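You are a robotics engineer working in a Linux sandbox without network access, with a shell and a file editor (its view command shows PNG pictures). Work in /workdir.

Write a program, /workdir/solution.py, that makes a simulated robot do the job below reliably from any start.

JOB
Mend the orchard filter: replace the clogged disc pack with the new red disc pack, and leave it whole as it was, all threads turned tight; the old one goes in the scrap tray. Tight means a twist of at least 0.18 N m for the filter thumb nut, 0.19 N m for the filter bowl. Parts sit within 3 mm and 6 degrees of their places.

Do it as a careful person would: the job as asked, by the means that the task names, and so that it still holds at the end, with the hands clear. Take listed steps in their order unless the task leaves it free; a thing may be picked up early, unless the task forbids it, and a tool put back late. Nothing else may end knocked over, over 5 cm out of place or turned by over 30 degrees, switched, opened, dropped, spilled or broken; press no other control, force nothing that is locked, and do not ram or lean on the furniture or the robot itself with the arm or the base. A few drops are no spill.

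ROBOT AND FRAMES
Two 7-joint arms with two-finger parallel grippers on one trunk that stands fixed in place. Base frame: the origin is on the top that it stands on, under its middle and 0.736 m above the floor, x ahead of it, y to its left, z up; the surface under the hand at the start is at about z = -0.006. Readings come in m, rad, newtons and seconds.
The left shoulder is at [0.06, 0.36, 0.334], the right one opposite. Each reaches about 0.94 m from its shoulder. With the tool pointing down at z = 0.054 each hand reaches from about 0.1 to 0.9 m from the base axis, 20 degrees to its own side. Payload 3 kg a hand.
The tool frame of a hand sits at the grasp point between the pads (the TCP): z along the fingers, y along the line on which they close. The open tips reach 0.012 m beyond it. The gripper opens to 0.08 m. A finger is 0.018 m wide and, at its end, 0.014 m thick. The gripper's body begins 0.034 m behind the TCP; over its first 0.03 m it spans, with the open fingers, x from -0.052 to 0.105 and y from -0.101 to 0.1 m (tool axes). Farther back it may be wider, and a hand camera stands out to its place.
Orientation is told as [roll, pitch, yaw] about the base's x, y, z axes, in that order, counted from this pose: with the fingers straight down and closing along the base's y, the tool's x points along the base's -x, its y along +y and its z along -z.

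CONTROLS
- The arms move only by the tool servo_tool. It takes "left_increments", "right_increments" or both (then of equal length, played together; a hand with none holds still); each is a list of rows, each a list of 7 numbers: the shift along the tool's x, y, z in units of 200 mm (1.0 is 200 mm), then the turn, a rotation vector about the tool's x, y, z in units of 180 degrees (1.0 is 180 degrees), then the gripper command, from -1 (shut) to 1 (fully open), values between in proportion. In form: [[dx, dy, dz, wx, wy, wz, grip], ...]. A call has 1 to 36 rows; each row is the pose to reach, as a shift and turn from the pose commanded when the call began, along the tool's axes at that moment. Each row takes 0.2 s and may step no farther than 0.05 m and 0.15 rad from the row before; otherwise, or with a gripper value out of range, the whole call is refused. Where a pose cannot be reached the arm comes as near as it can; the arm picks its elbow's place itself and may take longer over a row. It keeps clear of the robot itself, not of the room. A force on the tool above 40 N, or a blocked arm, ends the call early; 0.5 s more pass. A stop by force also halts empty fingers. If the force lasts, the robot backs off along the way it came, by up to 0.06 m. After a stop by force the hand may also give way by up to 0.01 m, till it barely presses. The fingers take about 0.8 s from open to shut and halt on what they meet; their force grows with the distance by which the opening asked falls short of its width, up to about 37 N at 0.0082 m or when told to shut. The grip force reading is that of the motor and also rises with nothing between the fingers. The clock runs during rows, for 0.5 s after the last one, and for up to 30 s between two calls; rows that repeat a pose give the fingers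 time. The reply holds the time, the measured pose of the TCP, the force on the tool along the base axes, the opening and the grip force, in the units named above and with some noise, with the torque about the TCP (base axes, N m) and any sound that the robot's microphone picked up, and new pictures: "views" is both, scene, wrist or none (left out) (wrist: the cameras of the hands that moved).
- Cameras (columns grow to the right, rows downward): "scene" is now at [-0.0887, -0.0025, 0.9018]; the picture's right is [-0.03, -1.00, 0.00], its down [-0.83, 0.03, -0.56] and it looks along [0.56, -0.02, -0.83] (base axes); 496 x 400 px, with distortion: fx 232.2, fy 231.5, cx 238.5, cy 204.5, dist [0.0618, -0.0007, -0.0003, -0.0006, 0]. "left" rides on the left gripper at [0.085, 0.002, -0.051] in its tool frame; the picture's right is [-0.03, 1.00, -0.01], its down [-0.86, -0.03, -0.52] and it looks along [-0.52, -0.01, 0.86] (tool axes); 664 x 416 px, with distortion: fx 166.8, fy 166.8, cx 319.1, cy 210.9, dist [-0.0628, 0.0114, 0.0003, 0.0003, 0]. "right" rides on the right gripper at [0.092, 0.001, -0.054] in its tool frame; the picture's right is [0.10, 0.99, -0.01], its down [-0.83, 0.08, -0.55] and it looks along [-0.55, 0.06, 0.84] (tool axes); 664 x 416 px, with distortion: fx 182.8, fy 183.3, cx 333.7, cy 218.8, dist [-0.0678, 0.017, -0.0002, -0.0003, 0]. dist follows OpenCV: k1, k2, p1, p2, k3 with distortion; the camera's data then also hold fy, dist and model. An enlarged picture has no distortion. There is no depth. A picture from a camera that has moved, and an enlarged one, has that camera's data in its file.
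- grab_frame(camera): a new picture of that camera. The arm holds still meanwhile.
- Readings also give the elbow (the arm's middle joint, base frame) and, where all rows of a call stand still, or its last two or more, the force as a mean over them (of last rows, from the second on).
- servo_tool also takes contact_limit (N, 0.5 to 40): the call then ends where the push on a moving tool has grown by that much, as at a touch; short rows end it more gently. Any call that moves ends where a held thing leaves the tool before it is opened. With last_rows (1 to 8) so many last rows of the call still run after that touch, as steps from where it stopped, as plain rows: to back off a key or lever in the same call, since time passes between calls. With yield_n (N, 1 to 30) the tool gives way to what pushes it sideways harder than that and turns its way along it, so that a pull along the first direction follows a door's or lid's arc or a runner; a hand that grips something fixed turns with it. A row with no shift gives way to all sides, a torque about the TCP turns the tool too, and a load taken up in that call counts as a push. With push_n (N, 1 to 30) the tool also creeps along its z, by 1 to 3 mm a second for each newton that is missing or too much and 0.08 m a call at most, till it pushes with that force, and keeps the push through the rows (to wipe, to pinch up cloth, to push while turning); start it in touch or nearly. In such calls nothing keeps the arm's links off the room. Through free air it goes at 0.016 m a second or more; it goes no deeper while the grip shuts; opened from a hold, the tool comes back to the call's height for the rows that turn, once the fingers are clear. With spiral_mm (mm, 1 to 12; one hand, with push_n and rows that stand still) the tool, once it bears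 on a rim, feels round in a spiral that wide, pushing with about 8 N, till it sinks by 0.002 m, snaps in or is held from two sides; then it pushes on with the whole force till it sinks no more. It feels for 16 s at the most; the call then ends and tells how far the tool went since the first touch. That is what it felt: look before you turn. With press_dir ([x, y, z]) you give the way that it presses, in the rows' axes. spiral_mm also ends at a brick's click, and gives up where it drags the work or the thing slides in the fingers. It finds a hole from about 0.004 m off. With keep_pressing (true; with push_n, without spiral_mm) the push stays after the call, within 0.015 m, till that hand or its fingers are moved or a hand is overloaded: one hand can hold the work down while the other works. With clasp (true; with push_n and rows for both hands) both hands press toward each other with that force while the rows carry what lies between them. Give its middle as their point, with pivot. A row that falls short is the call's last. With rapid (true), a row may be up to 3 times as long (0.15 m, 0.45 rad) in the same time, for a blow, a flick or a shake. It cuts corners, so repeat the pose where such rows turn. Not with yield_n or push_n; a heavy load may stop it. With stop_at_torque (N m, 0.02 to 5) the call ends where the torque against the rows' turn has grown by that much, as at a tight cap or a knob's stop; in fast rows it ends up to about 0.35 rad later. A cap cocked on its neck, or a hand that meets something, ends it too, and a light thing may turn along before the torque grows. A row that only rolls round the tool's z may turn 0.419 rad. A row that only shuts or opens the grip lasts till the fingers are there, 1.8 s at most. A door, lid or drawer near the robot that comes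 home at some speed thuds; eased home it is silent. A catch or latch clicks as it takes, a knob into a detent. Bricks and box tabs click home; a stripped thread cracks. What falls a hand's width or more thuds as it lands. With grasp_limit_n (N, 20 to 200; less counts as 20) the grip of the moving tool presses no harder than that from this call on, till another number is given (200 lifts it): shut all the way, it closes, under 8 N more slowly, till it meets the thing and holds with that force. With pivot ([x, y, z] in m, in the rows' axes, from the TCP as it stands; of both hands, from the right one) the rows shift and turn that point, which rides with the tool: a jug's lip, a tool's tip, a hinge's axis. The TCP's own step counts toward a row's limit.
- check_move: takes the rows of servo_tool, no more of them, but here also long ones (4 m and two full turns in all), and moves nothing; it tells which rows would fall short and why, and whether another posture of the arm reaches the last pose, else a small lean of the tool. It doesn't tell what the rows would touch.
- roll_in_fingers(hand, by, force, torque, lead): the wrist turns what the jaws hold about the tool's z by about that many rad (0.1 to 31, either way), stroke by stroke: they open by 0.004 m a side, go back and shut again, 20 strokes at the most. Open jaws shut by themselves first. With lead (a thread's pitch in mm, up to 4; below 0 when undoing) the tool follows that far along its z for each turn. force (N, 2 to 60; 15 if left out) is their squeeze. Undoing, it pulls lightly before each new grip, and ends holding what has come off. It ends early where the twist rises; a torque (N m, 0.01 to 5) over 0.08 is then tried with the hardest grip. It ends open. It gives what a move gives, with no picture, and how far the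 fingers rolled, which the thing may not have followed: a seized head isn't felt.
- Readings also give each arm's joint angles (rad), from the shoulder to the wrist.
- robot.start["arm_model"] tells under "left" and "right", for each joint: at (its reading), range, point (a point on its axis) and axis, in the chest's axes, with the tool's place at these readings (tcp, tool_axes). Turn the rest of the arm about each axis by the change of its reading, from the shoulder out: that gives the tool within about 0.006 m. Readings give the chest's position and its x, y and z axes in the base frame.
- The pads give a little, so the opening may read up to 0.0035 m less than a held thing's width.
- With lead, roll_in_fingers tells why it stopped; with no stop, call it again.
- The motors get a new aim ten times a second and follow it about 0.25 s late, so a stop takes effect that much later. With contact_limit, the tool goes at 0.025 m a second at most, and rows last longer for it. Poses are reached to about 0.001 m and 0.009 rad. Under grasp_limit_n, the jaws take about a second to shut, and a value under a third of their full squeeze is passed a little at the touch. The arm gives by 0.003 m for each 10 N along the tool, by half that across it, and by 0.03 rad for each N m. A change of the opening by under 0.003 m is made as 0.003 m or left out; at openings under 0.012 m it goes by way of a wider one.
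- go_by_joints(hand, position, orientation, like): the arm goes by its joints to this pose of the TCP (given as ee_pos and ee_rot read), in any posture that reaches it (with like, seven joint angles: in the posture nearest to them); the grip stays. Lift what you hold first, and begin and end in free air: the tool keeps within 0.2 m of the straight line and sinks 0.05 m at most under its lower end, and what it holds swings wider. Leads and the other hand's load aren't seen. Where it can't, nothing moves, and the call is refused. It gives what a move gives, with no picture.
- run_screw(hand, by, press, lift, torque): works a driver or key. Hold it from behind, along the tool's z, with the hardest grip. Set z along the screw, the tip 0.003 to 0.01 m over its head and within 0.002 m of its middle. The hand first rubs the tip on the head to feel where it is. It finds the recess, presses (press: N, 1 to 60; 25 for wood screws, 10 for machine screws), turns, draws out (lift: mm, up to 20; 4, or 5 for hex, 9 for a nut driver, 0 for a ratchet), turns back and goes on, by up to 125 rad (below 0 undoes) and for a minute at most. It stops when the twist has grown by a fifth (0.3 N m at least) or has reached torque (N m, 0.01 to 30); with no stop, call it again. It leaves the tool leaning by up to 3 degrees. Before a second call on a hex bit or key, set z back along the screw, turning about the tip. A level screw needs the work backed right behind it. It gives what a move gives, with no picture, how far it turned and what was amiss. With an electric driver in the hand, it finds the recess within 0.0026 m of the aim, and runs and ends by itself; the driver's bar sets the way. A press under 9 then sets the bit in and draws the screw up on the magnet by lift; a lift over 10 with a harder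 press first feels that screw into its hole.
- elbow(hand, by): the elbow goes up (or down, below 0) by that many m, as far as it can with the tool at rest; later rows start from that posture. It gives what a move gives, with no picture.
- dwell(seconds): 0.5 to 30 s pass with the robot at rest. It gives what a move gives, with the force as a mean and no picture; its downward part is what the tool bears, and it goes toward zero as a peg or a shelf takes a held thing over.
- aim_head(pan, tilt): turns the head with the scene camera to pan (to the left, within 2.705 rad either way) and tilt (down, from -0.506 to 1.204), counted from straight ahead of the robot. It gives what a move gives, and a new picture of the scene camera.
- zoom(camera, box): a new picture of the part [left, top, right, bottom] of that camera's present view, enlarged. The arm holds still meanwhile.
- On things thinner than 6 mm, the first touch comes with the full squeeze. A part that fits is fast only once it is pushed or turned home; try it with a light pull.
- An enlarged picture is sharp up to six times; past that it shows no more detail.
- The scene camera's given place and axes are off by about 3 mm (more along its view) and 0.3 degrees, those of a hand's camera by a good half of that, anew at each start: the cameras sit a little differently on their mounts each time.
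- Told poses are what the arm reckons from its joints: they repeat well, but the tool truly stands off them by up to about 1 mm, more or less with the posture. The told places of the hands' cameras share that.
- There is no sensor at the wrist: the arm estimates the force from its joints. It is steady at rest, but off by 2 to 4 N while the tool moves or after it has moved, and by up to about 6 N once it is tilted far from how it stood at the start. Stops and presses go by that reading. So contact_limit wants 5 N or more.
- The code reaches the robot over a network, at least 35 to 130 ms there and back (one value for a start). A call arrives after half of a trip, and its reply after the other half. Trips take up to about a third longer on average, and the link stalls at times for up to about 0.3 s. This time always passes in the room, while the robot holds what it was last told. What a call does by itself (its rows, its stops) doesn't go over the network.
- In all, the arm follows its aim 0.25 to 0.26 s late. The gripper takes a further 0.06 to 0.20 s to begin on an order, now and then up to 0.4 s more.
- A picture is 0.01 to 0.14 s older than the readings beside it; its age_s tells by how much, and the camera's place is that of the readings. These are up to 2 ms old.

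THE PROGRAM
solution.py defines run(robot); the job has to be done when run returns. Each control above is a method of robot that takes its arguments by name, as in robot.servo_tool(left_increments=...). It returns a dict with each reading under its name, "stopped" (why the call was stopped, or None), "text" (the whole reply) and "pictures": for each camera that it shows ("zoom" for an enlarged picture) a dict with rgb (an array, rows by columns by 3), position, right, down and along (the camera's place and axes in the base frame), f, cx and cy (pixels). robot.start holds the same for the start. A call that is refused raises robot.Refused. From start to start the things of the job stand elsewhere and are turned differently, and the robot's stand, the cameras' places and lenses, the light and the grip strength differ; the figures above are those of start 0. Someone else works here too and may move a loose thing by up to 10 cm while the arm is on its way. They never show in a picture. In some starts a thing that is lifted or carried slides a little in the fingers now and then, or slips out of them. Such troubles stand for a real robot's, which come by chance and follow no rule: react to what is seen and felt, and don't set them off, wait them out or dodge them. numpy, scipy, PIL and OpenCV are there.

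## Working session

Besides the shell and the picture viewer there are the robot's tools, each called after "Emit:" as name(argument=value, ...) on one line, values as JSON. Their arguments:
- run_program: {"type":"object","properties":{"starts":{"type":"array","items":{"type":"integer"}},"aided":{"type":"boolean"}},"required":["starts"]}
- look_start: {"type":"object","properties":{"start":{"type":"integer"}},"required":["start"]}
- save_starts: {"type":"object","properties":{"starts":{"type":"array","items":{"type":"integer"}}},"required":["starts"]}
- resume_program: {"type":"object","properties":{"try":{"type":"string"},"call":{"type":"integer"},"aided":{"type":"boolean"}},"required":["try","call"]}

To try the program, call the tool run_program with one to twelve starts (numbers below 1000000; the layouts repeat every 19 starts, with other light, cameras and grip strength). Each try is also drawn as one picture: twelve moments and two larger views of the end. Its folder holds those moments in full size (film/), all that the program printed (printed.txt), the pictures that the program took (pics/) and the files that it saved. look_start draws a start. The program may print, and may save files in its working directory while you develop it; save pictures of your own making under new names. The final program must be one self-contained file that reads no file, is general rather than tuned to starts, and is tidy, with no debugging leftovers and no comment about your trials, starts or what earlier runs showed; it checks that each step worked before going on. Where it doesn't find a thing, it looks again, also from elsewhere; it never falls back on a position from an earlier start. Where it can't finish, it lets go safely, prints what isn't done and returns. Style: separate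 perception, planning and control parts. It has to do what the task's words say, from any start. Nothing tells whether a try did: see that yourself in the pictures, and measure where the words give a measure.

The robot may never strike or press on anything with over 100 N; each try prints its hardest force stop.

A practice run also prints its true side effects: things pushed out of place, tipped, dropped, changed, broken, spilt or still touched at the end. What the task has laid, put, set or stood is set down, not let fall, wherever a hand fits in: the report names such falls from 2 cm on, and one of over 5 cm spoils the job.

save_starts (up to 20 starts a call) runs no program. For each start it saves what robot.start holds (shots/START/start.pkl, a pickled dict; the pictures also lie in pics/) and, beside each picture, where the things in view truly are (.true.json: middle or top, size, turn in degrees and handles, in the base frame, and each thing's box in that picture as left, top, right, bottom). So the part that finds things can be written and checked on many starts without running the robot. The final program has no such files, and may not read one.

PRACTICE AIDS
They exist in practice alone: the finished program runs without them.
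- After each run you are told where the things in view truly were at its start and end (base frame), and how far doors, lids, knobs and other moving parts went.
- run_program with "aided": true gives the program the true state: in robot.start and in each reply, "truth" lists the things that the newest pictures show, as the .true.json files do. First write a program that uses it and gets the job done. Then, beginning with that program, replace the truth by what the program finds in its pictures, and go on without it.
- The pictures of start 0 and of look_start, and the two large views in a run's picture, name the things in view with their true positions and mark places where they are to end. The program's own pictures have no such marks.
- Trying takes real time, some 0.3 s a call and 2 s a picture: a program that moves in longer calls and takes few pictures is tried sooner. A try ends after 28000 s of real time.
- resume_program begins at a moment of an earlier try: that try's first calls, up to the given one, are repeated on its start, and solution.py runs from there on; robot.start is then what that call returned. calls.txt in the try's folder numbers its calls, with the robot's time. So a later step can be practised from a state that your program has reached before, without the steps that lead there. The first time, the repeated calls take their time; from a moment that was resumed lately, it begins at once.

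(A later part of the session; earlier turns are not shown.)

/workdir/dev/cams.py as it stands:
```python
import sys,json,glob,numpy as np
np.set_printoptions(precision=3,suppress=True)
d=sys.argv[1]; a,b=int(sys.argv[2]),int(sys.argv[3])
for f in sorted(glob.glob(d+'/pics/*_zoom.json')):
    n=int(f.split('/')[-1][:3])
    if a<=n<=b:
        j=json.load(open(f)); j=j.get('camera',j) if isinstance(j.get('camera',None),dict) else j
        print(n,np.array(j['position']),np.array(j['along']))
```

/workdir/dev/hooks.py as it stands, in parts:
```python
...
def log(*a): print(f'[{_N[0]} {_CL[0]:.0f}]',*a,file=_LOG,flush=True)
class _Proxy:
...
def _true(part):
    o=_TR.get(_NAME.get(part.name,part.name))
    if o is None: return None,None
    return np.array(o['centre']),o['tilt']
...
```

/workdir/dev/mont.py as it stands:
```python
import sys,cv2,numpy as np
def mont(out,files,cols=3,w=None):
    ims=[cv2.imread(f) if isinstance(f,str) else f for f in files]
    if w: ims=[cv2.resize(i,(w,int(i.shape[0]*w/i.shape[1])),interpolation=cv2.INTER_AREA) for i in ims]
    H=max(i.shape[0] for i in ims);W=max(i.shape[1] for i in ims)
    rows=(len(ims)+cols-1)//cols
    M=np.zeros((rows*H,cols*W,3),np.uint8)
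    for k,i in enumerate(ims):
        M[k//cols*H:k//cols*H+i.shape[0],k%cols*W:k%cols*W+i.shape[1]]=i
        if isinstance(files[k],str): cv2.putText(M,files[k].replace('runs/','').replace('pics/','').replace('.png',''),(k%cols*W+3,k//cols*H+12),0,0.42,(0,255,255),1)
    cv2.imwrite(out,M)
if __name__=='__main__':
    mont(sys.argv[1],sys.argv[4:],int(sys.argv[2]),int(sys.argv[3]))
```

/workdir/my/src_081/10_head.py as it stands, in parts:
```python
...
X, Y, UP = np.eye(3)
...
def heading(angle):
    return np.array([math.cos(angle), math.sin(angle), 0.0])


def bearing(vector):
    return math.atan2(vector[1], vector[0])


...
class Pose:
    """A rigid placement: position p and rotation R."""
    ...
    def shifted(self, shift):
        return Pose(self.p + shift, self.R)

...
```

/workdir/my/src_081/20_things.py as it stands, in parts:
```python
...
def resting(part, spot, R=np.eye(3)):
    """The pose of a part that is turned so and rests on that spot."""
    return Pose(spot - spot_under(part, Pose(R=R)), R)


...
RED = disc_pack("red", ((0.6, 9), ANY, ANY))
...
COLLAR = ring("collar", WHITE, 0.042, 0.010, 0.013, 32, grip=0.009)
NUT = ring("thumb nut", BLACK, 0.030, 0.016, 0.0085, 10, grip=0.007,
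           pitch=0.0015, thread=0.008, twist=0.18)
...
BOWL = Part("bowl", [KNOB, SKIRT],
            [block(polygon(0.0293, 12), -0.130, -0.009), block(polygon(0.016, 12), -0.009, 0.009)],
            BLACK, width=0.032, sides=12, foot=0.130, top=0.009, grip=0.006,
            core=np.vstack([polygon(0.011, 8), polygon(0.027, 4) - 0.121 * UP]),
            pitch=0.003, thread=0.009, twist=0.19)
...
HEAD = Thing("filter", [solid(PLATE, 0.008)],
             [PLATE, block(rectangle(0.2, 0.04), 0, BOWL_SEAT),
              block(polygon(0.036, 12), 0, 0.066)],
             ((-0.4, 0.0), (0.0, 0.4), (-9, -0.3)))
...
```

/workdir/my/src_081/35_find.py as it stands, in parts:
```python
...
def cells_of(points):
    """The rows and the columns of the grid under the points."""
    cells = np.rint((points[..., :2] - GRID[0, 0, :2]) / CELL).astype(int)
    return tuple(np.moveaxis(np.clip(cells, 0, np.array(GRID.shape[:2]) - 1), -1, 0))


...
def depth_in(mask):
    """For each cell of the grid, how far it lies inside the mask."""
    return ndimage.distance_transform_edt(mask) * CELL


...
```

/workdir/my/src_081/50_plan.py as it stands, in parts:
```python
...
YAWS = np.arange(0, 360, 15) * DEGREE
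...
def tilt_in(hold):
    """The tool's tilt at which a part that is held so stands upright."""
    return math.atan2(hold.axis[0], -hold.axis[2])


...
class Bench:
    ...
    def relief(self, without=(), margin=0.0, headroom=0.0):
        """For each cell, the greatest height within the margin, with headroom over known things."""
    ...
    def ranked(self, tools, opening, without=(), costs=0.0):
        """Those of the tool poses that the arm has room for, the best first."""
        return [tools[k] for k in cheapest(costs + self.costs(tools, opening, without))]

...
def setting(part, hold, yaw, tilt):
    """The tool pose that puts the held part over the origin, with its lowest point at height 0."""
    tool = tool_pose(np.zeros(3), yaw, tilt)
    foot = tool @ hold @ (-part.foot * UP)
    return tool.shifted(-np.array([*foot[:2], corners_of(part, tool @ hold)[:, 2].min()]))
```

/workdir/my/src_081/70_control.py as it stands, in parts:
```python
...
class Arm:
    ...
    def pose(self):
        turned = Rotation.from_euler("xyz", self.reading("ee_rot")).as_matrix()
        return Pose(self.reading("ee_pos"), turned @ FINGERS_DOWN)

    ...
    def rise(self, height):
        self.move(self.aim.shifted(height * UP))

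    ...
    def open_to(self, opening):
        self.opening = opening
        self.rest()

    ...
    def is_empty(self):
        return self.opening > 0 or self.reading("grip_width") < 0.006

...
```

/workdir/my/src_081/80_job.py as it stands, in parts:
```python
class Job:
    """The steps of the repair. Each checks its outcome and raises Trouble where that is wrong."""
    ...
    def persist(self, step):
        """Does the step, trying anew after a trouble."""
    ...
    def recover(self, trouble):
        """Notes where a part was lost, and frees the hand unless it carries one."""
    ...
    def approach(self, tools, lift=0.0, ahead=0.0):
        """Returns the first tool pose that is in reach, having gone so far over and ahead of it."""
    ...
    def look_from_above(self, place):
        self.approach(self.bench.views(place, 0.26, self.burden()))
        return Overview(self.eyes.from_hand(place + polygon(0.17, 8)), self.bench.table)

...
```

```bash
cd /workdir && sed -n 243,262p runs/083_start2035/calls.txt | tr '\n' ';'; python3 dev/mont.py my/m.png 3 600 runs/083_start2035/pics/{245,249,259,270,275,278}_zoom.png; ls runs/083_start2030/pics | grep png | tr '\n' ' ' | cut -c1-700
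```

```text
243 400.1 s zoom;244 402.3 s check_move;245 406.2 s servo_tool;246 407.0 s servo_tool;247 407.1 s zoom;248 409.2 s check_move;249 414.2 s servo_tool;250 415.1 s servo_tool;251 415.9 s servo_tool;252 415.9 s zoom;253 416.1 s check_move;254 418.7 s servo_tool;255 419.4 s servo_tool;256 419.5 s zoom;257 419.8 s check_move;258 424.1 s servo_tool;259 424.9 s servo_tool;260 424.9 s zoom;261 425.3 s check_move;262 428.5 s servo_tool;000_left.png 000_right.png 000_scene.png 009_zoom.png 014_zoom.png 020_zoom.png 025_zoom.png 033_zoom.png 072_zoom.png 084_zoom.png 139_zoom.png 152_zoom.png 154_zoom.png 160_zoom.png 171_zoom.png 178_zoom.png 189_zoom.png 200_zoom.png 213_zoom.png 221_zoom.png 231_zoom.png 236_zoom.png 248_zoom.png 253_zoom.png 258_zoom.png 267_zoom.png 275_zoom.png 283_zoom.png 289_zoom.png 293_zoom.png 304_zoom.png 317_zoom.png 321_zoom.png 332_zoom.png 337_zoom.png 340_zoom.png 354_zoom.png 359_zoom.png 364_zoom.png 375_zoom.png 385_zoom.png 389_zoom.png 393_zoom.png 399_zoom.png 403_zoom.png 407_zoom.png 419_zoom.png 423_zoom.png 427_zoom.png 434_zoom.png 440_zoom.png 445_zoom.png 449_zoom.png 454_zoom.
```

View /workdir/my/m.png

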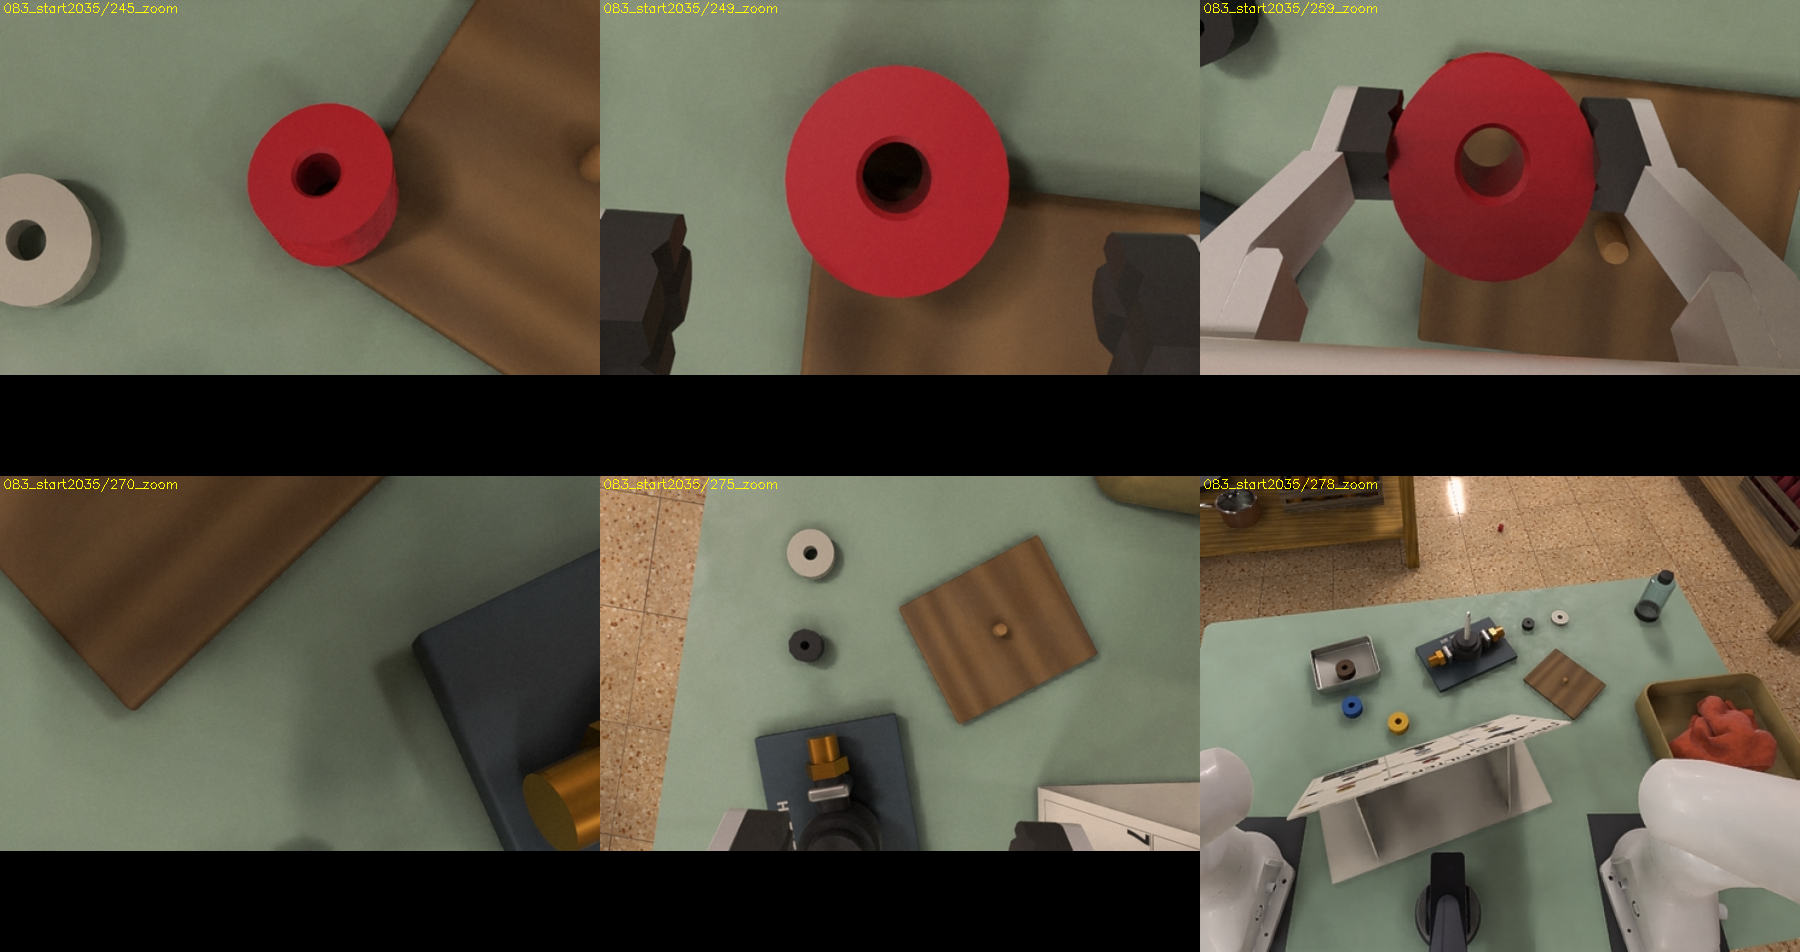

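```bash
cd /workdir && for f in runs/*/dev.log; do if grep -q "left the tool" $f && ! grep -q "x_stress\|STRESS\|INJECT" $(dirname $f)/solution.py; then echo "== $f"; grep -v "PRED\|UNCLEAR\|check:\|NEAR\|OFFAIM" $f | awk '/^\[[0-9]+ [0-9]+\] (park|put_on|discard|pick_up|take_off)/{ctx=$0} /left the tool/{print ctx; n=split($0,a," z "); print "      SLIP z " a[n]; k=1; next} k&&/find_loose/{print substr($0,1,150); k=0}' ; fi; done 2>/dev/null | cut -c1-160 | head -150
```

```text
== runs/016_start5/dev.log
[224 347] put_on yellow disc pack
      SLIP z 208.1 F [-0.5  0.1 -0.6] Tz -0.11 w 0.0083
[224 347] put_on yellow disc pack
      SLIP z [226 351] TROUBLE stopped in row 16 (right hand): the held thing left the tool; the commanded pose is now the measured one
[237 369]    find_loose yellow disc pack [0.54] NONE 0.7s
== runs/023_start14/dev.log
[145 241] take_off yellow disc pack
      SLIP z 154.1 F [ 0.2  0.6 -1.2] Tz -0.13 w 0.0238
[203 322]    find_loose clogged disc pack [0.88] off [-0.1 -0.2  0.2] lean 0.0 ERR [ 0.3 -0.6  0.2] lean 0.0/0 0.9s
== runs/024_start14/dev.log
[194 324] pick_up red disc pack
      SLIP z 72.9 F [-2.1  0.6  2.3] Tz -0.03 w 0.0074
[215 357]    find_loose red disc pack [0.88] off [-8.8 -3.7 19.2] lean 0.0 ERR [-0.   0.   0.4] lean 0.0/0 0.8s
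[332 497] put_on collar
      SLIP z 141.2 F [0.  0.3 0.4] Tz -0.05 w 0.03
[341 506]    find_loose collar [0.5] NONE 0.7s
== runs/024_start7/dev.log
[260 395] put_on yellow disc pack
      SLIP z 84.6 F [ 0.7  1.9 -0.1] Tz -0.07 w 0.0
[269 403]    find_loose yellow disc pack [0.41] NONE 0.7s
== runs/026_start2/dev.log
[88 160] pick_up bowl
      SLIP z 183.8 F [-0.5 -0.5 -1. ] Tz -0.04 w 0.0
[108 194]    find_loose bowl [0.85, 0.61] off [ -0.8   0.1 129.1] lean 0.0 ERR [-0.9 -0.3 -1. ] lean 0.0/0 5.4s
== runs/027_start17/dev.log
[51 96] park bowl
      SLIP z 165.0 F [-1.6  1.9  0.8] Tz -0.05 w 0.0
[61 113]    find_loose bowl [0.73, 0.57] off [ -6.3  14.1 129.7] lean 0.0 ERR [-0.7 -0.2 -1.1] lean 0.0/0 5.7s
[369 618] park bowl
      SLIP z 221.7 F [-1.   2.7 -0.1] Tz -0.06 w 0.0
[378 627]    find_loose bowl [0.74, 0.57] off [-17.2   3.9 128.1] lean 0.0 ERR [-0.6 -0.8 -2.7] lean 0.0/0 5.5s
== runs/028_start20/dev.log
[554 823] pick_up bowl
      SLIP z 185.7 F [-0.9 -0.8 -1. ] Tz -0.01 w 0.0174
[576 861]    find_loose bowl [0.88, 0.63] off [  0.8  -0.5 129.3] lean 0.0 ERR [ 0.1 -0.8 -1.1] lean 0.0/0 4.9s
== runs/028_start22/dev.log
[136 240] park blue disc pack
      SLIP z 194.8 F [-0.2  1.1 -1.4] Tz 0.05 w 0.0
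[147 250]    find_loose blue disc pack [0.25, 0.62] NONE 1.4s
== runs/028_start26/dev.log
[132 224] take_off blue disc pack
      SLIP z 163.0 F [-1.6  1.1 -1.1] Tz 0.19 w 0.0014
[208 331]    find_loose clogged disc pack [0.88, 0.88] off [ 0.  -1.2 11.1] lean 0.0 ERR [-0.9  0.   0. ] lean 0.0/0 1.4s
[387 556] park collar
      SLIP z 46.2 F [-0.4  1.3  0.1] Tz 0.12 w 0.0
[396 565]    find_loose collar [0.71, 0.75] off [-0.2 -0.5  5. ] lean 0.0 ERR [-0.7  0.1  0.2] lean 0.0/0 1.3s
== runs/028_start29/dev.log
[454 693] put_on bowl
      SLIP z 190.2 F [-0.1 -1.6  2. ] Tz -0.02 w 0.0
[464 705]    find_loose bowl [0.2, 0.36] NONE 5.4s
== runs/032_start20/dev.log
[20 34] take_off bowl
      SLIP z 233.1 F [1.1 0.1 0.2] Tz -0.14 w 0.0
[214 360]    find_loose clogged disc pack [0.87, 0.91] off [-0.   0.1 11.1] lean 0.0 ERR [-0.3 -0.3  0.4] lean 0.0/0 1.4s
[490 746] put_on bowl
      SLIP z 185.1 F [ 0.2 -0.1 -0.1] Tz 0.01 w 0.0
[499 755]    find_loose bowl [0.46, 0.64] off [  8.3  12.1 151.6] lean 32.0 ERR [-5.9 34.2 30.6] lean 32.0/0 5.7s
== runs/032_start52/dev.log
[331 516] put_on thumb nut
      SLIP z 136.8 F [ 0.7  1.1 -1.2] Tz -0.09 w 0.0
[341 528]    find_loose thumb nut [0.28, 0.48] NONE 0.8s
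== runs/032_start60/dev.log
[145 240] park blue disc pack
      SLIP z 50.1 F [-1.5  0.5  0.5] Tz -0.11 w 0.0
[154 251]    find_loose blue disc pack [0.83, 0.91] off [ 8.2 -4.7 11.5] lean 1.4 ERR [0.2 0.1 0.1] lean 1.4/0 1.4s
== runs/032_start66/dev.log
[131 230] take_off blue disc pack
      SLIP z 167.6 F [-0.9 -0.5  1. ] Tz -0.08 w 0.0073
[208 338]    find_loose clogged disc pack [0.84, 0.88] off [ 0.6  0.3 11.2] lean 0.0 ERR [0.1 1.  0.2] lean 0.0/0 1.4s
== runs/035_start20/dev.log
[138 242] park blue disc pack
      SLIP z 89.6 F [0.2 0.7 0.4] Tz 0.12 w 0.0
[147 254]    find_loose blue disc pack [0.88, 0.93] off [-2.2  7.4 11.3] lean 1.0 ERR [-0.1  0.6  0.6] lean 1.0/0 1.3s
== runs/035_start25/dev.log
[364 561] put_on thumb nut
      SLIP z 143.4 F [-0.1  1.   0.5] Tz -0.02 w 0.0
[373 571]    find_loose thumb nut [0.07, 0.2] NONE 0.8s
== runs/035_start30/dev.log
[274 420] pick_up blue disc pack
      SLIP z 59.4 F [ 0.5  0.7 -0.7] Tz -0.13 w 0.0028
[297 453]    find_loose blue disc pack [0.89, 0.95] off [ 2.   1.3 11.5] lean 1.0 ERR [0.7 0.  0.4] lean 1.0/0 1.3s
== runs/035_start35/dev.log
[112 198] park thumb nut
      SLIP z 143.8 F [ 0.2 -0.9  1.3] Tz 0.03 w 0.0
[125 210]    find_loose thumb nut [0.12, 0.41] NONE 0.7s
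== runs/036_start103/dev.log
[295 452] put_on blue disc pack
      SLIP z 130.5 F [ 0.4 -1.  -0.6] Tz 0.11 w 0.0
[304 460]    find_loose blue disc pack [0.85, 0.91] off [-1.8 -6.5 11.1] lean 1.1 ERR [0.3 1.  0.2] lean 1.1/0 1.4s
== runs/036_start105/dev.log
[170 294] take_off clogged disc pack
      SLIP z 99.6 F [ 0.1  0.4 -0.5] Tz -0.03 w 0.0
[191 325]    find_loose clogged disc pack [0.19, 0.44] NONE 1.5s
== runs/036_start106/dev.log
[377 571] put_on thumb nut
      SLIP z 206.2 F [ 0.   0.  -0.9] Tz 0.07 w 0.0
[485 717]    find_loose bowl [0.83, 0.61] off [  0.2  -0.5 128. ] lean 0.0 ERR [ 0.6 -1.4 -1.9] lean 0.0/0 5.4s
== runs/039_start1004/dev.log
[150 247] park blue disc pack
      SLIP z 58.4 F [-1.2 -0.5 -0.3] Tz -0.13 w 0.0
[159 259]    find_loose blue disc pack [0.87, 0.93] off [ 8.1  1.3 11.9] lean 1.2 ERR [-0.4  0.1  1.3] lean 1.2/0 1.2s
[242 384] park red disc pack
      SLIP z 59.3 F [ 0.4 -1.2  0.3] Tz -0.14 w 0.0
[251 396]    find_loose red disc pack [0.83, 0.91] off [-15.5 -25.6  11.7] lean 1.5 ERR [-0.5  0.5  1.1] lean 1.5/0 1.3s
[520 731] pick_up bowl
      SLIP z 184.4 F [-0.8 -0.5 -0.2] Tz 0.02 w 0.0
[544 771]    find_loose bowl [0.19, 0.33] NONE 4.6s
== runs/039_start1005/dev.log
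[259 426] put_on yellow disc pack
      SLIP z 195.7 F [-1.4 -0.3  1.1] Tz 0.32 w 0.0025
[274 445]    find_loose yellow disc pack [0.27, 0.38] NONE 1.2s
== runs/039_start1007/dev.log
[260 410] pick_up blue disc pack
      SLIP z 63.5 F [-0.3 -2.   0.5] Tz -0.31 w 0.0
[284 438]    find_loose blue disc pack [0.89, 0.94] off [18.8 15.6 11.1] lean 0.0 ERR [0.6 0.1 0.6] lean 0.0/0 1.3s
== runs/043_start216/dev.log
[161 267] take_off yellow disc pack
      SLIP z 145.5 F [ 0.3  1.8 -1.8] Tz -0.08 w 0.0115
[213 342]    find_loose clogged disc pack [0.89, 0.91] off [ 0.   0.2 11.1] lean 0.0 ERR [0.5 0.6 0.5] lean 0.0/0 1.4s
== runs/044_start222/dev.log
[477 685] pick_up bowl
      SLIP z 184.6 F [-1.  -1.2 -2. ] Tz 0.14 w 0.0
[501 725]    find_loose bowl [0.87, 0.62] off [  1.7  -0.4 128.8] lean 0.0 ERR [ 0.4 -0.7 -0.8] lean 0.0/0 5.0s
== runs/044_start223/dev.log
[105 193] park thumb nut
      SLIP z 192.0 F [-0.7 -0.3  0.3] Tz 0.09 w 0.0
[114 203]    find_loose thumb nut [0.86, 0.86] off [-2.7 -5.4 19.9] lean 0.0 ERR [ 0.9 -0.4  0.2] lean 0.0/0 0.8s
[460 667] pick_up bowl
      SLIP z 182.4 F [-0.1  0.5  0.5] Tz -0.03 w 0.0
[482 703]    find_loose bowl [0.73, 0.61] off [  1.1  -1.3 128.3] lean 0.0 ERR [ 0.2 -2.1 -1.3] lean 0.0/0 4.9s
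== runs/053_start2005/dev.log
[47 88] park bowl
      SLIP z 218.8 F [-1.8  0.   0.2] Tz 0.11 w 0.0
[56 101]    find_loose bowl [0.12, 0.38] NONE 4.3s
== runs/053_start5005/dev.log
[43 81] park bowl
      SLIP z 169.1 F [-1.1 -0.6  0.5] Tz -0.02 w 0.0
[52 92]    find_loose bowl [0.14, 0.57] off [-14.6  -5.3  24.4] lean 89.0 ERR [125.   34.2 -30.5] lean 89.0/65 4.7s
== runs/053_start5032/dev.log
[408 597] put_on thumb nut
      SLIP z 217.0 F [ 1.7 -1.2  0.3] Tz -0.07 w 0.0
[417 608]    find_loose thumb nut [0.89, 0.89] off [-3.6 -0.2 22.1] lean 0.0 ERR [ 0.  -0.2  0.4] lean 0.0/0 0.8s
== runs/064_start5003/dev.log
[168 293] take_off clogged disc pack
      SLIP z 140.8 F [-0.4 -1.7  0.2] Tz -0.43 w 0.029
[204 343]    find_loose clogged disc pack [0.83, 0.89] off [-0.9  0.5 11.1] lean 1.6 ERR [-0.4 -0.1  0.3] lean 1.6/0 2.9s
== runs/065_start5009/dev.log
[318 522] pick_up yellow disc pack
      SLIP z 67.2 F [-1.   2.1  2.2] Tz -0.21 w 0.0
```

```bash
cd /workdir && python3 dev/cams.py runs/083_start2030 225 345; python3 dev/mont.py my/m.png 4 450 runs/083_start2030/pics/{253,258,267,275,283,289,293,304,317,321,332,337}_zoom.png; grep -c slipped runs/0{38,45,73,83}_*/printed.txt | grep -v ":0"
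```

```text
231 [0.2   0.222 0.341] [ 0.125  0.08  -0.989]
236 [0.311 0.172 0.193] [ 0.125  0.079 -0.989]
248 [0.26  0.154 0.341] [-0.108  0.106 -0.989]
253 [0.339 0.147 0.192] [ 0.126  0.075 -0.989]
258 [0.374 0.109 0.117] [-0.616  0.066 -0.785]
267 [0.374 0.109 0.116] [-0.616  0.066 -0.785]
275 [0.193 0.133 0.12 ] [-0.043  0.619 -0.784]
283 [-0.097  0.011  0.894] [ 0.455  0.079 -0.887]
289 [ 0.592 -0.073  0.191] [-0.107  0.105 -0.989]
293 [ 0.615 -0.185  0.127] [-0.088  0.556 -0.826]
304 [ 0.614 -0.186  0.127] [-0.088  0.557 -0.826]
317 [0.388 0.234 0.192] [ 0.147  0.004 -0.989]
321 [0.312 0.25  0.159] [-0.057  0.052 -0.997]
332 [0.313 0.25  0.158] [-0.057  0.052 -0.997]
337 [0.393 0.004 0.289] [ 0.011 -0.099 -0.995]
340 [ 0.422 -0.048  0.289] [ 0.011 -0.099 -0.995]
runs/038_start1000/printed.txt:1
runs/038_start1003/printed.txt:1
runs/038_start1004/printed.txt:2
runs/038_start1008/printed.txt:3
runs/045_start2005/printed.txt:1
runs/073_start2013/printed.txt:1
runs/073_start2014/printed.txt:2
runs/073_start2015/printed.txt:3
runs/073_start2016/printed.txt:1
runs/073_start2018/printed.txt:1
runs/073_start2020/printed.txt:1
runs/073_start2021/printed.txt:1
runs/073_start2023/printed.txt:1
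runs/083_start2030/printed.txt:2
runs/083_start2034/printed.txt:1
runs/083_start2035/printed.txt:1
```

View /workdir/my/m.png

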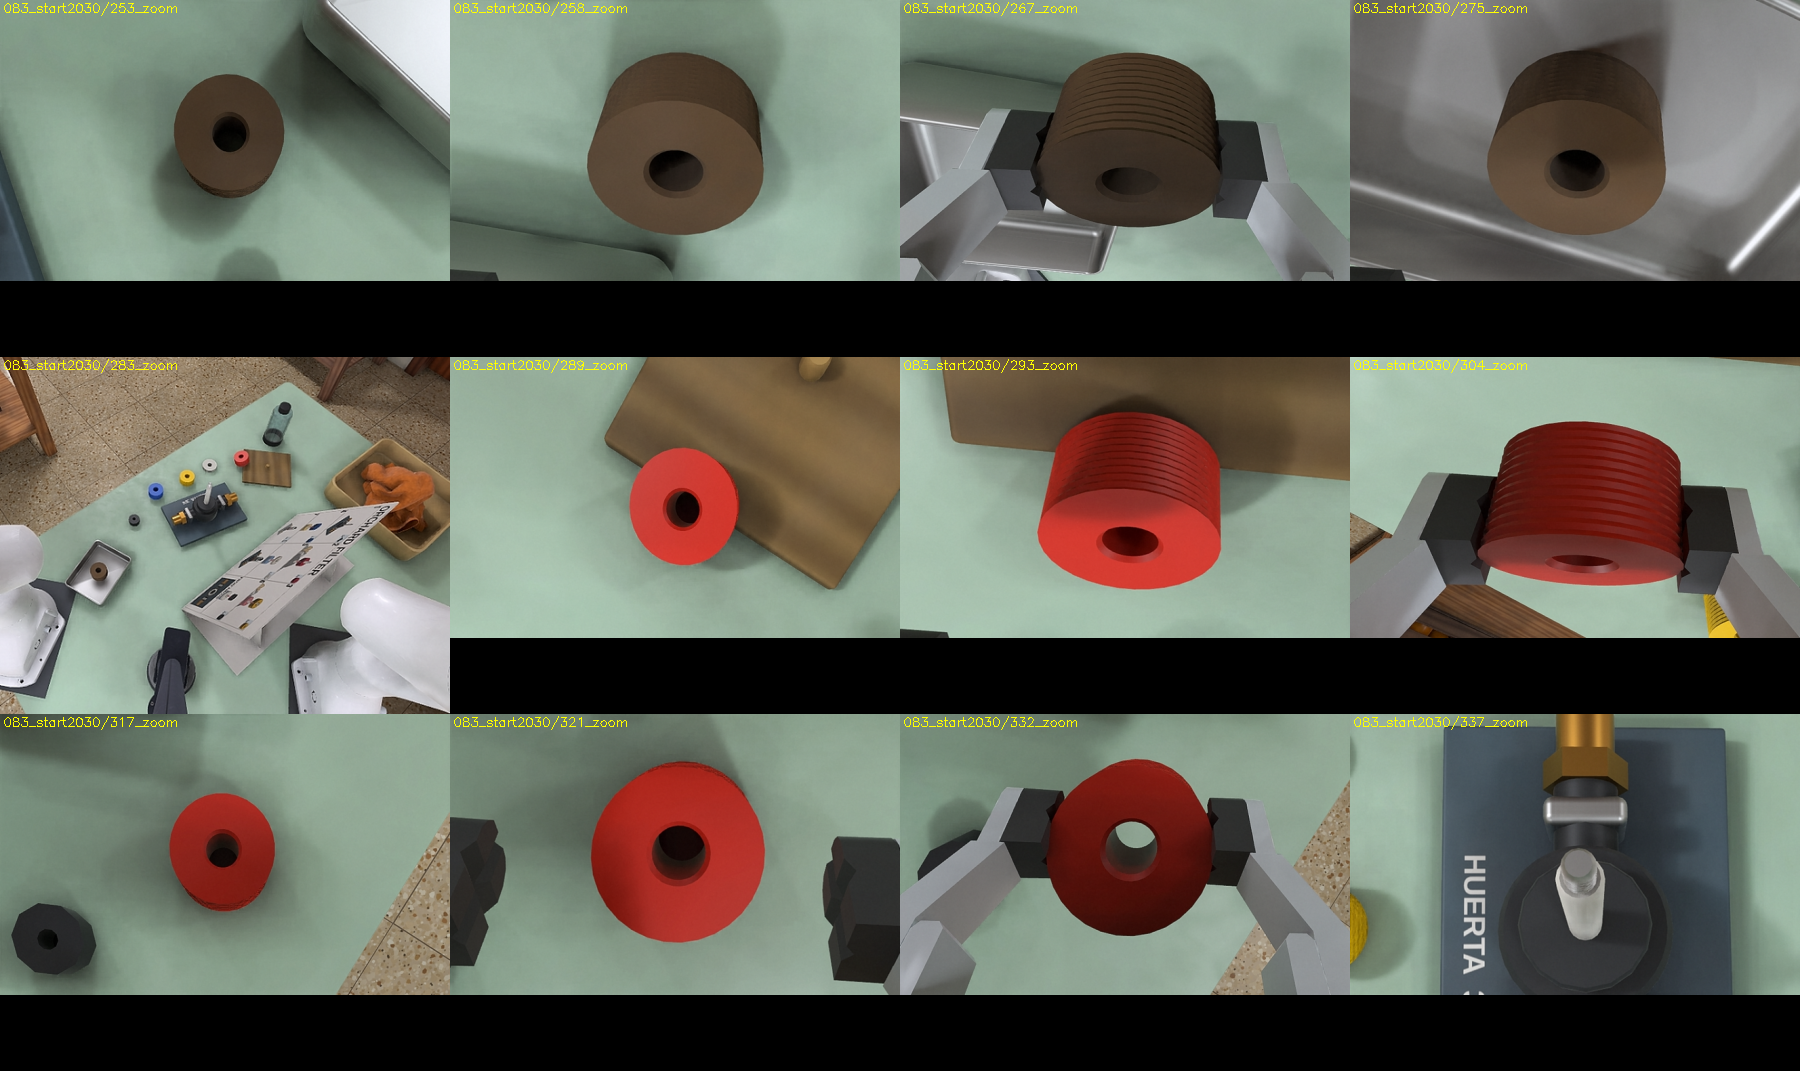

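```bash
cd /workdir && cat dev/x_stress.py; cat dev/build.sh; python3 dev/cams.py runs/083_start2030 354 392; nproc
```

```text
_J=[]; _S=dict(load=None,left=None,rng=None,n=0)
_ji=Job.__init__
def _ji2(s,r):
    _ji(s,r); _J.append(s); _S['rng']=np.random.default_rng(int(abs(r.start['pictures']['scene']['rgb']).sum()))
Job.__init__=_ji2
_pl=Arm._play
def _pl2(s,steps,**o):
    j=_J[-1]
    if j.load is not _S['load']:
        _S['load']=j.load; _S['left']=int(_S['rng'].integers(1,20 if s.aim.p[2]>0.07 and j.bench.on_spindle(s.aim) else 32)) if j.load and _S['rng'].random()<0.55 and _S['n']<6 else None
    if _S['left'] is not None and not o:
        n=_S['left']; _S['left']-=len(steps)
        if n<len(steps):
            _S['left']=None; _S['n']+=1; rows=s._rows(steps)
            for r in rows['right_increments'][n:]: r[6]=min(1,2*(s.reading('grip_width')+0.012)/WIDE_OPEN-1)
            s.reply=s.robot.servo_tool(**rows); at=s.aim@steps[n][0]; s.aim=s.aim@Pose(steps[-1][0],turn(steps[-1][1])); _pl(s,[STAY])
            log('DROPPED',j.load.name,np.round(1000*at),'head',np.round(1000*j.bench.places[HEAD].p)); raise Trouble('dev drop')
    return _pl(s,steps,**o)
Arm._play=_pl2
import builtins
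def print(*a,**k):
    if not str(a[0]).startswith(('Trying','Not done')): builtins.print(*a,**k)

_rec=Job.recover
def _rec2(s,t):
    _S['lost']=_S.get('lost',0)+1 if 'not to be found' in str(t) else 0
    if _S['lost']>=2: raise ValueError('gave up')
    _rec(s,t)
Job.recover=_rec2
def run(robot):
    try: _run(_Proxy(robot))
    except Exception: log(traceback.format_exc()); print('END',traceback.format_exc()[-60:])
cd /workdir; if [ "$1" = final ]; then cat src/*.py > solution.py; else cat src/*.py dev/hooks.py $1 > solution.py; fi; python3 -m py_compile solution.py && rm -rf __pycache__; wc -l solution.py
354 [ 0.422 -0.051  0.28 ] [-0.012 -0.077 -0.997]
359 [0.492 0.077 0.193] [-0.108  0.107 -0.988]
364 [0.498 0.059 0.159] [-0.033  0.071 -0.997]
375 [0.498 0.058 0.159] [-0.033  0.071 -0.997]
385 [0.427 0.073 0.193] [-0.107  0.106 -0.989]
389 [0.449 0.033 0.341] [-0.13   0.072 -0.989]
2
```

```bash
cd /workdir && cat > dev/x_fall.py <<'E'
import builtins, json
def print(*a,**k): pass
ATTEMPTS=3
def _go(robot):
    j=Job(robot); rng=np.random.default_rng(int(abs(robot.start['pictures']['scene']['rgb']).sum())); b=j.bench
    out=open('falls.jsonl','w')
    j.persist(j.get_ready)
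    for part in (BOWL,NUT,COLLAR): j.persist(partial(j.remove,part))
    Job.overviews=lambda s,place: iter([s.look_from_above(place)])
    total=0
    for part in [*b.stack[::-1],RED,NUT,COLLAR]:
        for k in range(8):
            if total>=30: return
            try: j.persist(partial(j.take,part))
            except j.troubles as e:
                log('GAVE UP',part.name,e); out.write(json.dumps(dict(unreachable=part.name))+'\n'); out.flush()
                if j.load: return
                break
            H=b.places[HEAD]
            for _ in range(5):
                r=rng.uniform(0.01,0.135); spot=H.p+r*heading(rng.uniform(0,2*math.pi))
                under=float(b.relief((),0.03)[cells_of(spot)]); z=max(under+0.02,b.table+(0.18 if rng.random()<0.6 else 0))
                tools=[setting(part,j.hold,yaw,tilt_in(j.hold)).shifted(np.array([*spot[:2],z])) for yaw in YAWS]
                try: j.approach(b.ranked(tools,0.06)); break
                except NoRoom: continue
                except Trouble: break
            if j.arm.is_empty(): j.recover(None); continue
            at=j.arm.pose@j.hold; total+=1
            j.arm.open_to(0.08); j.load=None; robot.dwell(seconds=2); j.arm.rise(0.05)
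            try: j.persist(j.look_from_head)
            except j.troubles: return
            c,t=_true(part); edge=depth_in(b.on_table)
            out.write(json.dumps(dict(part=part.name,at=at.p.tolist(),lean=at.lean,head=H.p.tolist(),yaw=bearing(H.R[:,0]),edge=float(edge[cells_of(at.p)]),hedge=float(edge[cells_of(H.p)]),stack=len(b.stack),end=None if c is None else c.tolist(),tilt=t))+'\n'); out.flush()
            log('FELL',part.name,c,t)
            if c is not None and c[2]<-0.1: break
            b.places[part]=resting(part,b.under(Pose(at.p if c is None else c)))
def run(robot):
    try: _go(_Proxy(robot))
    except Exception: log(traceback.format_exc()); builtins.print('END',traceback.format_exc()[-100:])
E
sh dev/build.sh dev/x_fall.py
```

```text
1992 solution.py
```

Emit:
run_program(starts=[6000,6001,6002,6003,6004,6005], aided=true)

```text
start 6000: the program ran to its end; ended at 290 s after 154 calls; force stops 0; side effects: filter bowl is still touched; picture: runs/084_start6000/film.png
truly, at the start (base frame, m): filter head middle [0.406, 0.083, 0.075], turned 162.0 degrees; red disc pack middle [0.534, -0.085, 0.015], turned 133.0 degrees; yellow disc pack middle [0.406, 0.083, 0.097], turned 162.0 degrees; blue disc pack middle [0.406, 0.083, 0.119], turned 162.0 degrees; filter collar middle [0.406, 0.083, 0.135], turned 162.0 degrees; filter thumb nut middle [0.406, 0.083, 0.15], turned 82.0 degrees; filter bowl middle [0.406, 0.083, 0.122], turned 162.0 degrees; clogged disc pack middle [0.406, 0.083, 0.075], turned 162.0 degrees; filter scrap top [0.149, 0.143, 0.0], turned 128.0 degrees; filter spares board middle [0.569, -0.087, 0.005], turned -162.0 degrees
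truly, at the end (base frame, m): filter head middle [0.406, 0.083, 0.075], turned 162.0 degrees; red disc pack middle [0.534, -0.085, 0.015], turned 133.0 degrees; yellow disc pack middle [0.406, 0.083, 0.097], turned 162.0 degrees; blue disc pack middle [0.406, 0.083, 0.119], turned 162.0 degrees; filter collar middle [0.58, 0.06, 0.001], turned 67.0 degrees; filter thumb nut middle [0.261, 0.221, 0.004], turned 91.0 degrees; filter bowl middle [0.721, -0.14, 0.116], turned -153.0 degrees; clogged disc pack middle [0.406, 0.083, 0.075], turned 162.0 degrees; filter scrap top [0.149, 0.143, 0.0], turned 128.0 degrees; filter spares board middle [0.569, -0.087, 0.005], turned -162.0 degrees; orange t-shirt middle [0.617, -0.495, 0.034], its own corners (two of the hem, then the upper outer ends) [[0.653, -0.438, 0.004], [0.625, -0.486, 0.004], [0.519, -0.469, 0.003], [0.711, -0.492, 0.003]], the middle of its top edge [0.55, -0.574, 0.004], 21% lying open; small wash basket middle [0.607, -0.492, 0.029], turned 146.0 degrees
END   [ 0. , -0. ,  0.1],
        [ 0. , -0. ,  0.1]]])], colour=((-0.4, 0.0), (0.0, 0.4), (-9, -0.3)))

start 6001: the program ran to its end; ended at 294 s after 158 calls; force stops 0; side effects: filter bowl is still touched; picture: runs/084_start6001/film.png
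truly, at the start (base frame, m): filter head middle [0.415, -0.022, 0.077], turned 124.0 degrees; red disc pack middle [0.614, -0.109, 0.016], turned 155.0 degrees; yellow disc pack middle [0.415, -0.022, 0.099], turned 124.0 degrees; blue disc pack middle [0.415, -0.022, 0.121], turned 124.0 degrees; filter collar middle [0.415, -0.022, 0.137], turned 124.0 degrees; filter thumb nut middle [0.415, -0.022, 0.151], turned -138.0 degrees; filter bowl middle [0.415, -0.022, 0.124], turned 124.0 degrees; clogged disc pack middle [0.415, -0.022, 0.077], turned 124.0 degrees; filter scrap top [0.195, 0.214, 0.002], turned 160.0 degrees; orchard filter leaflet middle [0.238, -0.211, 0.131], turned 139.0 degrees; filter spares board middle [0.603, -0.187, 0.007], turned 92.0 degrees; orange t-shirt middle [0.555, -0.533, 0.036], its own corners (two of the hem, then the upper outer ends) [[0.599, -0.482, 0.006], [0.564, -0.526, 0.006], [0.462, -0.493, 0.005], [0.649, -0.543, 0.005]], the middle of its top edge [0.478, -0.602, 0.006], 21% lying open
truly, at the end (base frame, m): filter head middle [0.415, -0.022, 0.077], turned 124.0 degrees; red disc pack middle [0.614, -0.109, 0.016], turned 155.0 degrees; yellow disc pack middle [0.415, -0.022, 0.099], turned 124.0 degrees; blue disc pack middle [0.415, -0.022, 0.121], turned 124.0 degrees; filter collar middle [0.579, -0.02, 0.003], turned 154.0 degrees; filter thumb nut middle [0.339, 0.18, 0.006], turned -178.0 degrees; filter bowl middle [0.719, -0.2, 0.118], turned 144.0 degrees; clogged disc pack middle [0.415, -0.022, 0.077], turned 124.0 degrees; filter scrap top [0.195, 0.214, 0.002], turned 160.0 degrees; filter spares board middle [0.603, -0.187, 0.007], turned 92.0 degrees; orange t-shirt middle [0.555, -0.533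, 0.036], its own corners (two of the hem, then the upper outer ends) [[0.599, -0.482, 0.006], [0.564, -0.526, 0.006], [0.462, -0.493, 0.005], [0.649, -0.543, 0.005]], the middle of its top edge [0.478, -0.602, 0.006], 21% lying open; small wash basket middle [0.545, -0.529, 0.031], turned 138.0 degrees
END   [ 0. , -0. ,  0.1],
        [ 0. , -0. ,  0.1]]])], colour=((-0.4, 0.0), (0.0, 0.4), (-9, -0.3)))

start 6002: the program ran to its end; ended at 291 s after 148 calls; force stops 0; side effects: filter bowl is still touched; picture: runs/084_start6002/film.png
truly, at the start (base frame, m): filter head middle [0.437, -0.033, 0.068], turned 99.0 degrees; red disc pack middle [0.582, -0.209, 0.006], turned 114.0 degrees; yellow disc pack middle [0.437, -0.033, 0.091], turned 99.0 degrees; blue disc pack middle [0.437, -0.033, 0.113], turned 99.0 degrees; filter collar middle [0.437, -0.033, 0.129], turned 99.0 degrees; filter thumb nut middle [0.437, -0.033, 0.142], turned 99.0 degrees; filter bowl middle [0.437, -0.033, 0.116], turned 99.0 degrees; clogged disc pack middle [0.437, -0.033, 0.069], turned 99.0 degrees; filter scrap top [0.427, 0.191, -0.006], turned 117.0 degrees; filter spares board middle [0.507, -0.268, -0.001], turned 92.0 degrees
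truly, at the end (base frame, m): filter head middle [0.437, -0.033, 0.068], turned 99.0 degrees; red disc pack middle [0.582, -0.209, 0.006], turned 114.0 degrees; yellow disc pack middle [0.438, -0.034, 0.091], turned 101.0 degrees; blue disc pack middle [0.438, -0.034, 0.113], turned 101.0 degrees; filter collar middle [0.56, 0.061, -0.005], turned -111.0 degrees; filter thumb nut middle [0.6, -0.099, -0.002], turned -40.0 degrees; filter bowl middle [0.662, -0.459, 0.109], turned -109.0 degrees; clogged disc pack middle [0.437, -0.033, 0.069], turned 99.0 degrees; filter scrap top [0.427, 0.191, -0.006], turned 117.0 degrees; filter spares board middle [0.507, -0.268, -0.001], turned 92.0 degrees; orange t-shirt middle [0.308, -0.6, 0.028], its own corners (two of the hem, then the upper outer ends) [[0.374, -0.583, -0.002], [0.32, -0.599, -0.002], [0.254, -0.515, -0.003], [0.38, -0.662, -0.003]], the middle of its top edge [0.206, -0.613, -0.002], 21% lying open; small wash basket middle [0.303, -0.591, 0.023], turned 103.0 degrees
END   [ 0. , -0. ,  0.1],
        [ 0. , -0. ,  0.1]]])], colour=((-0.4, 0.0), (0.0, 0.4), (-9, -0.3)))

start 6003: the program ran to its end; ended at 280 s after 156 calls; force stops 0; side effects: filter bowl is still touched; picture: runs/084_start6003/film.png
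truly, at the start (base frame, m): filter head middle [0.521, -0.073, 0.075], turned 100.0 degrees; red disc pack middle [0.561, -0.289, 0.015], turned 100.0 degrees; yellow disc pack middle [0.521, -0.073, 0.097], turned 100.0 degrees; blue disc pack middle [0.521, -0.073, 0.119], turned 100.0 degrees; filter collar middle [0.521, -0.073, 0.135], turned 100.0 degrees; filter thumb nut middle [0.521, -0.073, 0.149], turned -132.0 degrees; filter bowl middle [0.521, -0.073, 0.123], turned 170.0 degrees; clogged disc pack middle [0.521, -0.073, 0.075], turned 100.0 degrees; filter scrap top [0.394, 0.211, 0.0], turned 115.0 degrees; filter spares board middle [0.511, -0.312, 0.005], turned 46.0 degrees
truly, at the end (base frame, m): filter head middle [0.521, -0.073, 0.075], turned 100.0 degrees; red disc pack middle [0.561, -0.289, 0.015], turned 100.0 degrees; yellow disc pack middle [0.521, -0.073, 0.097], turned 100.0 degrees; blue disc pack middle [0.521, -0.073, 0.119], turned 100.0 degrees; filter collar middle [0.64, -0.22, 0.001], turned -175.0 degrees; filter thumb nut middle [0.52, 0.119, 0.004], turned -132.0 degrees; filter bowl middle [0.64, -0.461, 0.116], turned -13.0 degrees; clogged disc pack middle [0.521, -0.073, 0.075], turned 100.0 degrees; filter scrap top [0.394, 0.211, 0.0], turned 115.0 degrees; filter spares board middle [0.511, -0.312, 0.005], turned 46.0 degrees; orange t-shirt middle [0.295, -0.566, 0.034], its own corners (two of the hem, then the upper outer ends) [[0.36, -0.548, 0.004], [0.307, -0.565, 0.004], [0.24, -0.482, 0.003], [0.368, -0.627, 0.003]], the middle of its top edge [0.193, -0.58, 0.004], 21% lying open; small wash basket middle [0.289, -0.557, 0.029], turned 104.0 degrees
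END   [ 0. , -0. ,  0.1],
        [ 0. , -0. ,  0.1]]])], colour=((-0.4, 0.0), (0.0, 0.4), (-9, -0.3)))

start 6004: the program ran to its end; ended at 274 s after 157 calls; force stops 0; side effects: filter bowl is still touched; picture: runs/084_start6004/film.png
truly, at the start (base frame, m): filter head middle [0.483, -0.097, 0.073], turned 63.0 degrees; red disc pack middle [0.483, -0.333, 0.013], turned 76.0 degrees; yellow disc pack middle [0.483, -0.097, 0.095], turned 63.0 degrees; blue disc pack middle [0.483, -0.097, 0.117], turned 63.0 degrees; filter collar middle [0.483, -0.097, 0.133], turned 63.0 degrees; filter thumb nut middle [0.483, -0.097, 0.149], turned 52.0 degrees; filter bowl middle [0.483, -0.097, 0.12], turned 63.0 degrees; clogged disc pack middle [0.483, -0.097, 0.073], turned 63.0 degrees; filter scrap top [0.532, 0.11, -0.002], turned 92.0 degrees; scrap tray middle [0.532, 0.11, 0.009], turned 92.0 degrees; filter spares board middle [0.538, -0.293, 0.003], turned 39.0 degrees
truly, at the end (base frame, m): filter head middle [0.483, -0.097, 0.073], turned 63.0 degrees; red disc pack middle [0.483, -0.333, 0.013], turned 76.0 degrees; yellow disc pack middle [0.483, -0.097, 0.095], turned 63.0 degrees; blue disc pack middle [0.483, -0.097, 0.117], turned 63.0 degrees; filter collar middle [0.62, -0.199, -0.001], turned -32.0 degrees; filter thumb nut middle [0.581, -0.4, 0.002], turned 120.0 degrees; filter bowl middle [0.358, 0.26, 0.113], turned -41.0 degrees; clogged disc pack middle [0.483, -0.097, 0.073], turned 63.0 degrees; filter scrap top [0.532, 0.11, -0.002], turned 92.0 degrees; scrap tray middle [0.532, 0.11, 0.009], turned 92.0 degrees; orchard filter leaflet middle [0.222, 0.004, 0.127], turned 97.0 degrees
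END   [ 0. , -0. ,  0.1],
        [ 0. , -0. ,  0.1]]])], colour=((-0.4, 0.0), (0.0, 0.4), (-9, -0.3)))

start 6005: the program ran to its end; ended at 274 s after 154 calls; force stops 0; side effects: filter bowl is still touched; picture: runs/084_start6005/film.png
truly, at the start (base frame, m): filter head middle [0.49, -0.037, 0.078], turned 129.0 degrees; red disc pack middle [0.525, -0.292, 0.018], turned 100.0 degrees; yellow disc pack middle [0.49, -0.037, 0.1], turned 129.0 degrees; blue disc pack middle [0.49, -0.037, 0.122], turned 129.0 degrees; filter collar middle [0.49, -0.037, 0.138], turned 129.0 degrees; filter thumb nut middle [0.49, -0.037, 0.153], turned -101.0 degrees; filter bowl middle [0.49, -0.037, 0.127], turned -21.0 degrees; clogged disc pack middle [0.49, -0.037, 0.078], turned 129.0 degrees; filter scrap top [0.405, 0.178, 0.003], turned 92.0 degrees; filter spares board middle [0.536, -0.327, 0.008], turned 107.0 degrees
truly, at the end (base frame, m): filter head middle [0.49, -0.037, 0.078], turned 129.0 degrees; red disc pack middle [0.525, -0.292, 0.018], turned 100.0 degrees; yellow disc pack middle [0.49, -0.037, 0.1], turned 129.0 degrees; blue disc pack middle [0.49, -0.037, 0.122], turned 129.0 degrees; filter collar middle [0.54, 0.14, 0.004], turned -176.0 degrees; filter thumb nut middle [0.62, -0.22, 0.007], turned 120.0 degrees; filter bowl middle [0.66, -0.5, 0.119], turned 43.0 degrees; clogged disc pack middle [0.49, -0.037, 0.078], turned 129.0 degrees; filter scrap top [0.405, 0.178, 0.003], turned 92.0 degrees; filter spares board middle [0.536, -0.327, 0.008], turned 107.0 degrees; orange t-shirt middle [0.308, -0.594, 0.037], its own corners (two of the hem, then the upper outer ends) [[0.373, -0.578, 0.007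], [0.319, -0.594, 0.007], [0.255, -0.509, 0.006], [0.378, -0.657, 0.006]], the middle of its top edge [0.205, -0.606, 0.007], 21% lying open; small wash basket middle [0.302, -0.586, 0.032], turned 103.0 degrees
END   [ 0. , -0. ,  0.1],
        [ 0. , -0. ,  0.1]]])], colour=((-0.4, 0.0), (0.0, 0.4), (-9, -0.3)))
```

```bash
cd /workdir && grep -m3 -n "Error" runs/084_start6000/dev.log | cut -c1-120; sed -i 's/    j.persist(j.get_ready)$/    j.persist(j.get_ready); b=j.bench/' dev/x_fall.py && grep -n "b=j.bench" dev/x_fall.py | cut -c1-80 && sh dev/build.sh dev/x_fall.py
```

```text
5:    j=Job(robot); rng=np.random.default_rng(int(abs(robot.start['pictures']['s
7:    j.persist(j.get_ready); b=j.bench
1992 solution.py
```

```bash
cd /workdir && grep -n "Traceback" -A 30 runs/084_start6000/dev.log | cut -c1-140 | head -40; tail -5 runs/084_start6000/dev.log | cut -c1-140; ls runs/084_start6000 | head -30
```

```text
b055.pkl
b106.pkl
b129.pkl
b134.pkl
calls.txt
dev.log
f007_overview.pkl
f011_find_pads.pkl
f016_find_upright.pkl
f020_overview.pkl
f026_find_upright.pkl
f055_find_held.pkl
f066_find_upright.pkl
f106_find_held.pkl
f117_find_upright.pkl
f119_read_packs.pkl
f129_find_held.pkl
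f139_find_loose.pkl
f144_find_again.pkl
f144_find_loose.pkl
f154_find_held.pkl
falls.jsonl
film
film.png
pics
printed.txt
solution.py
```

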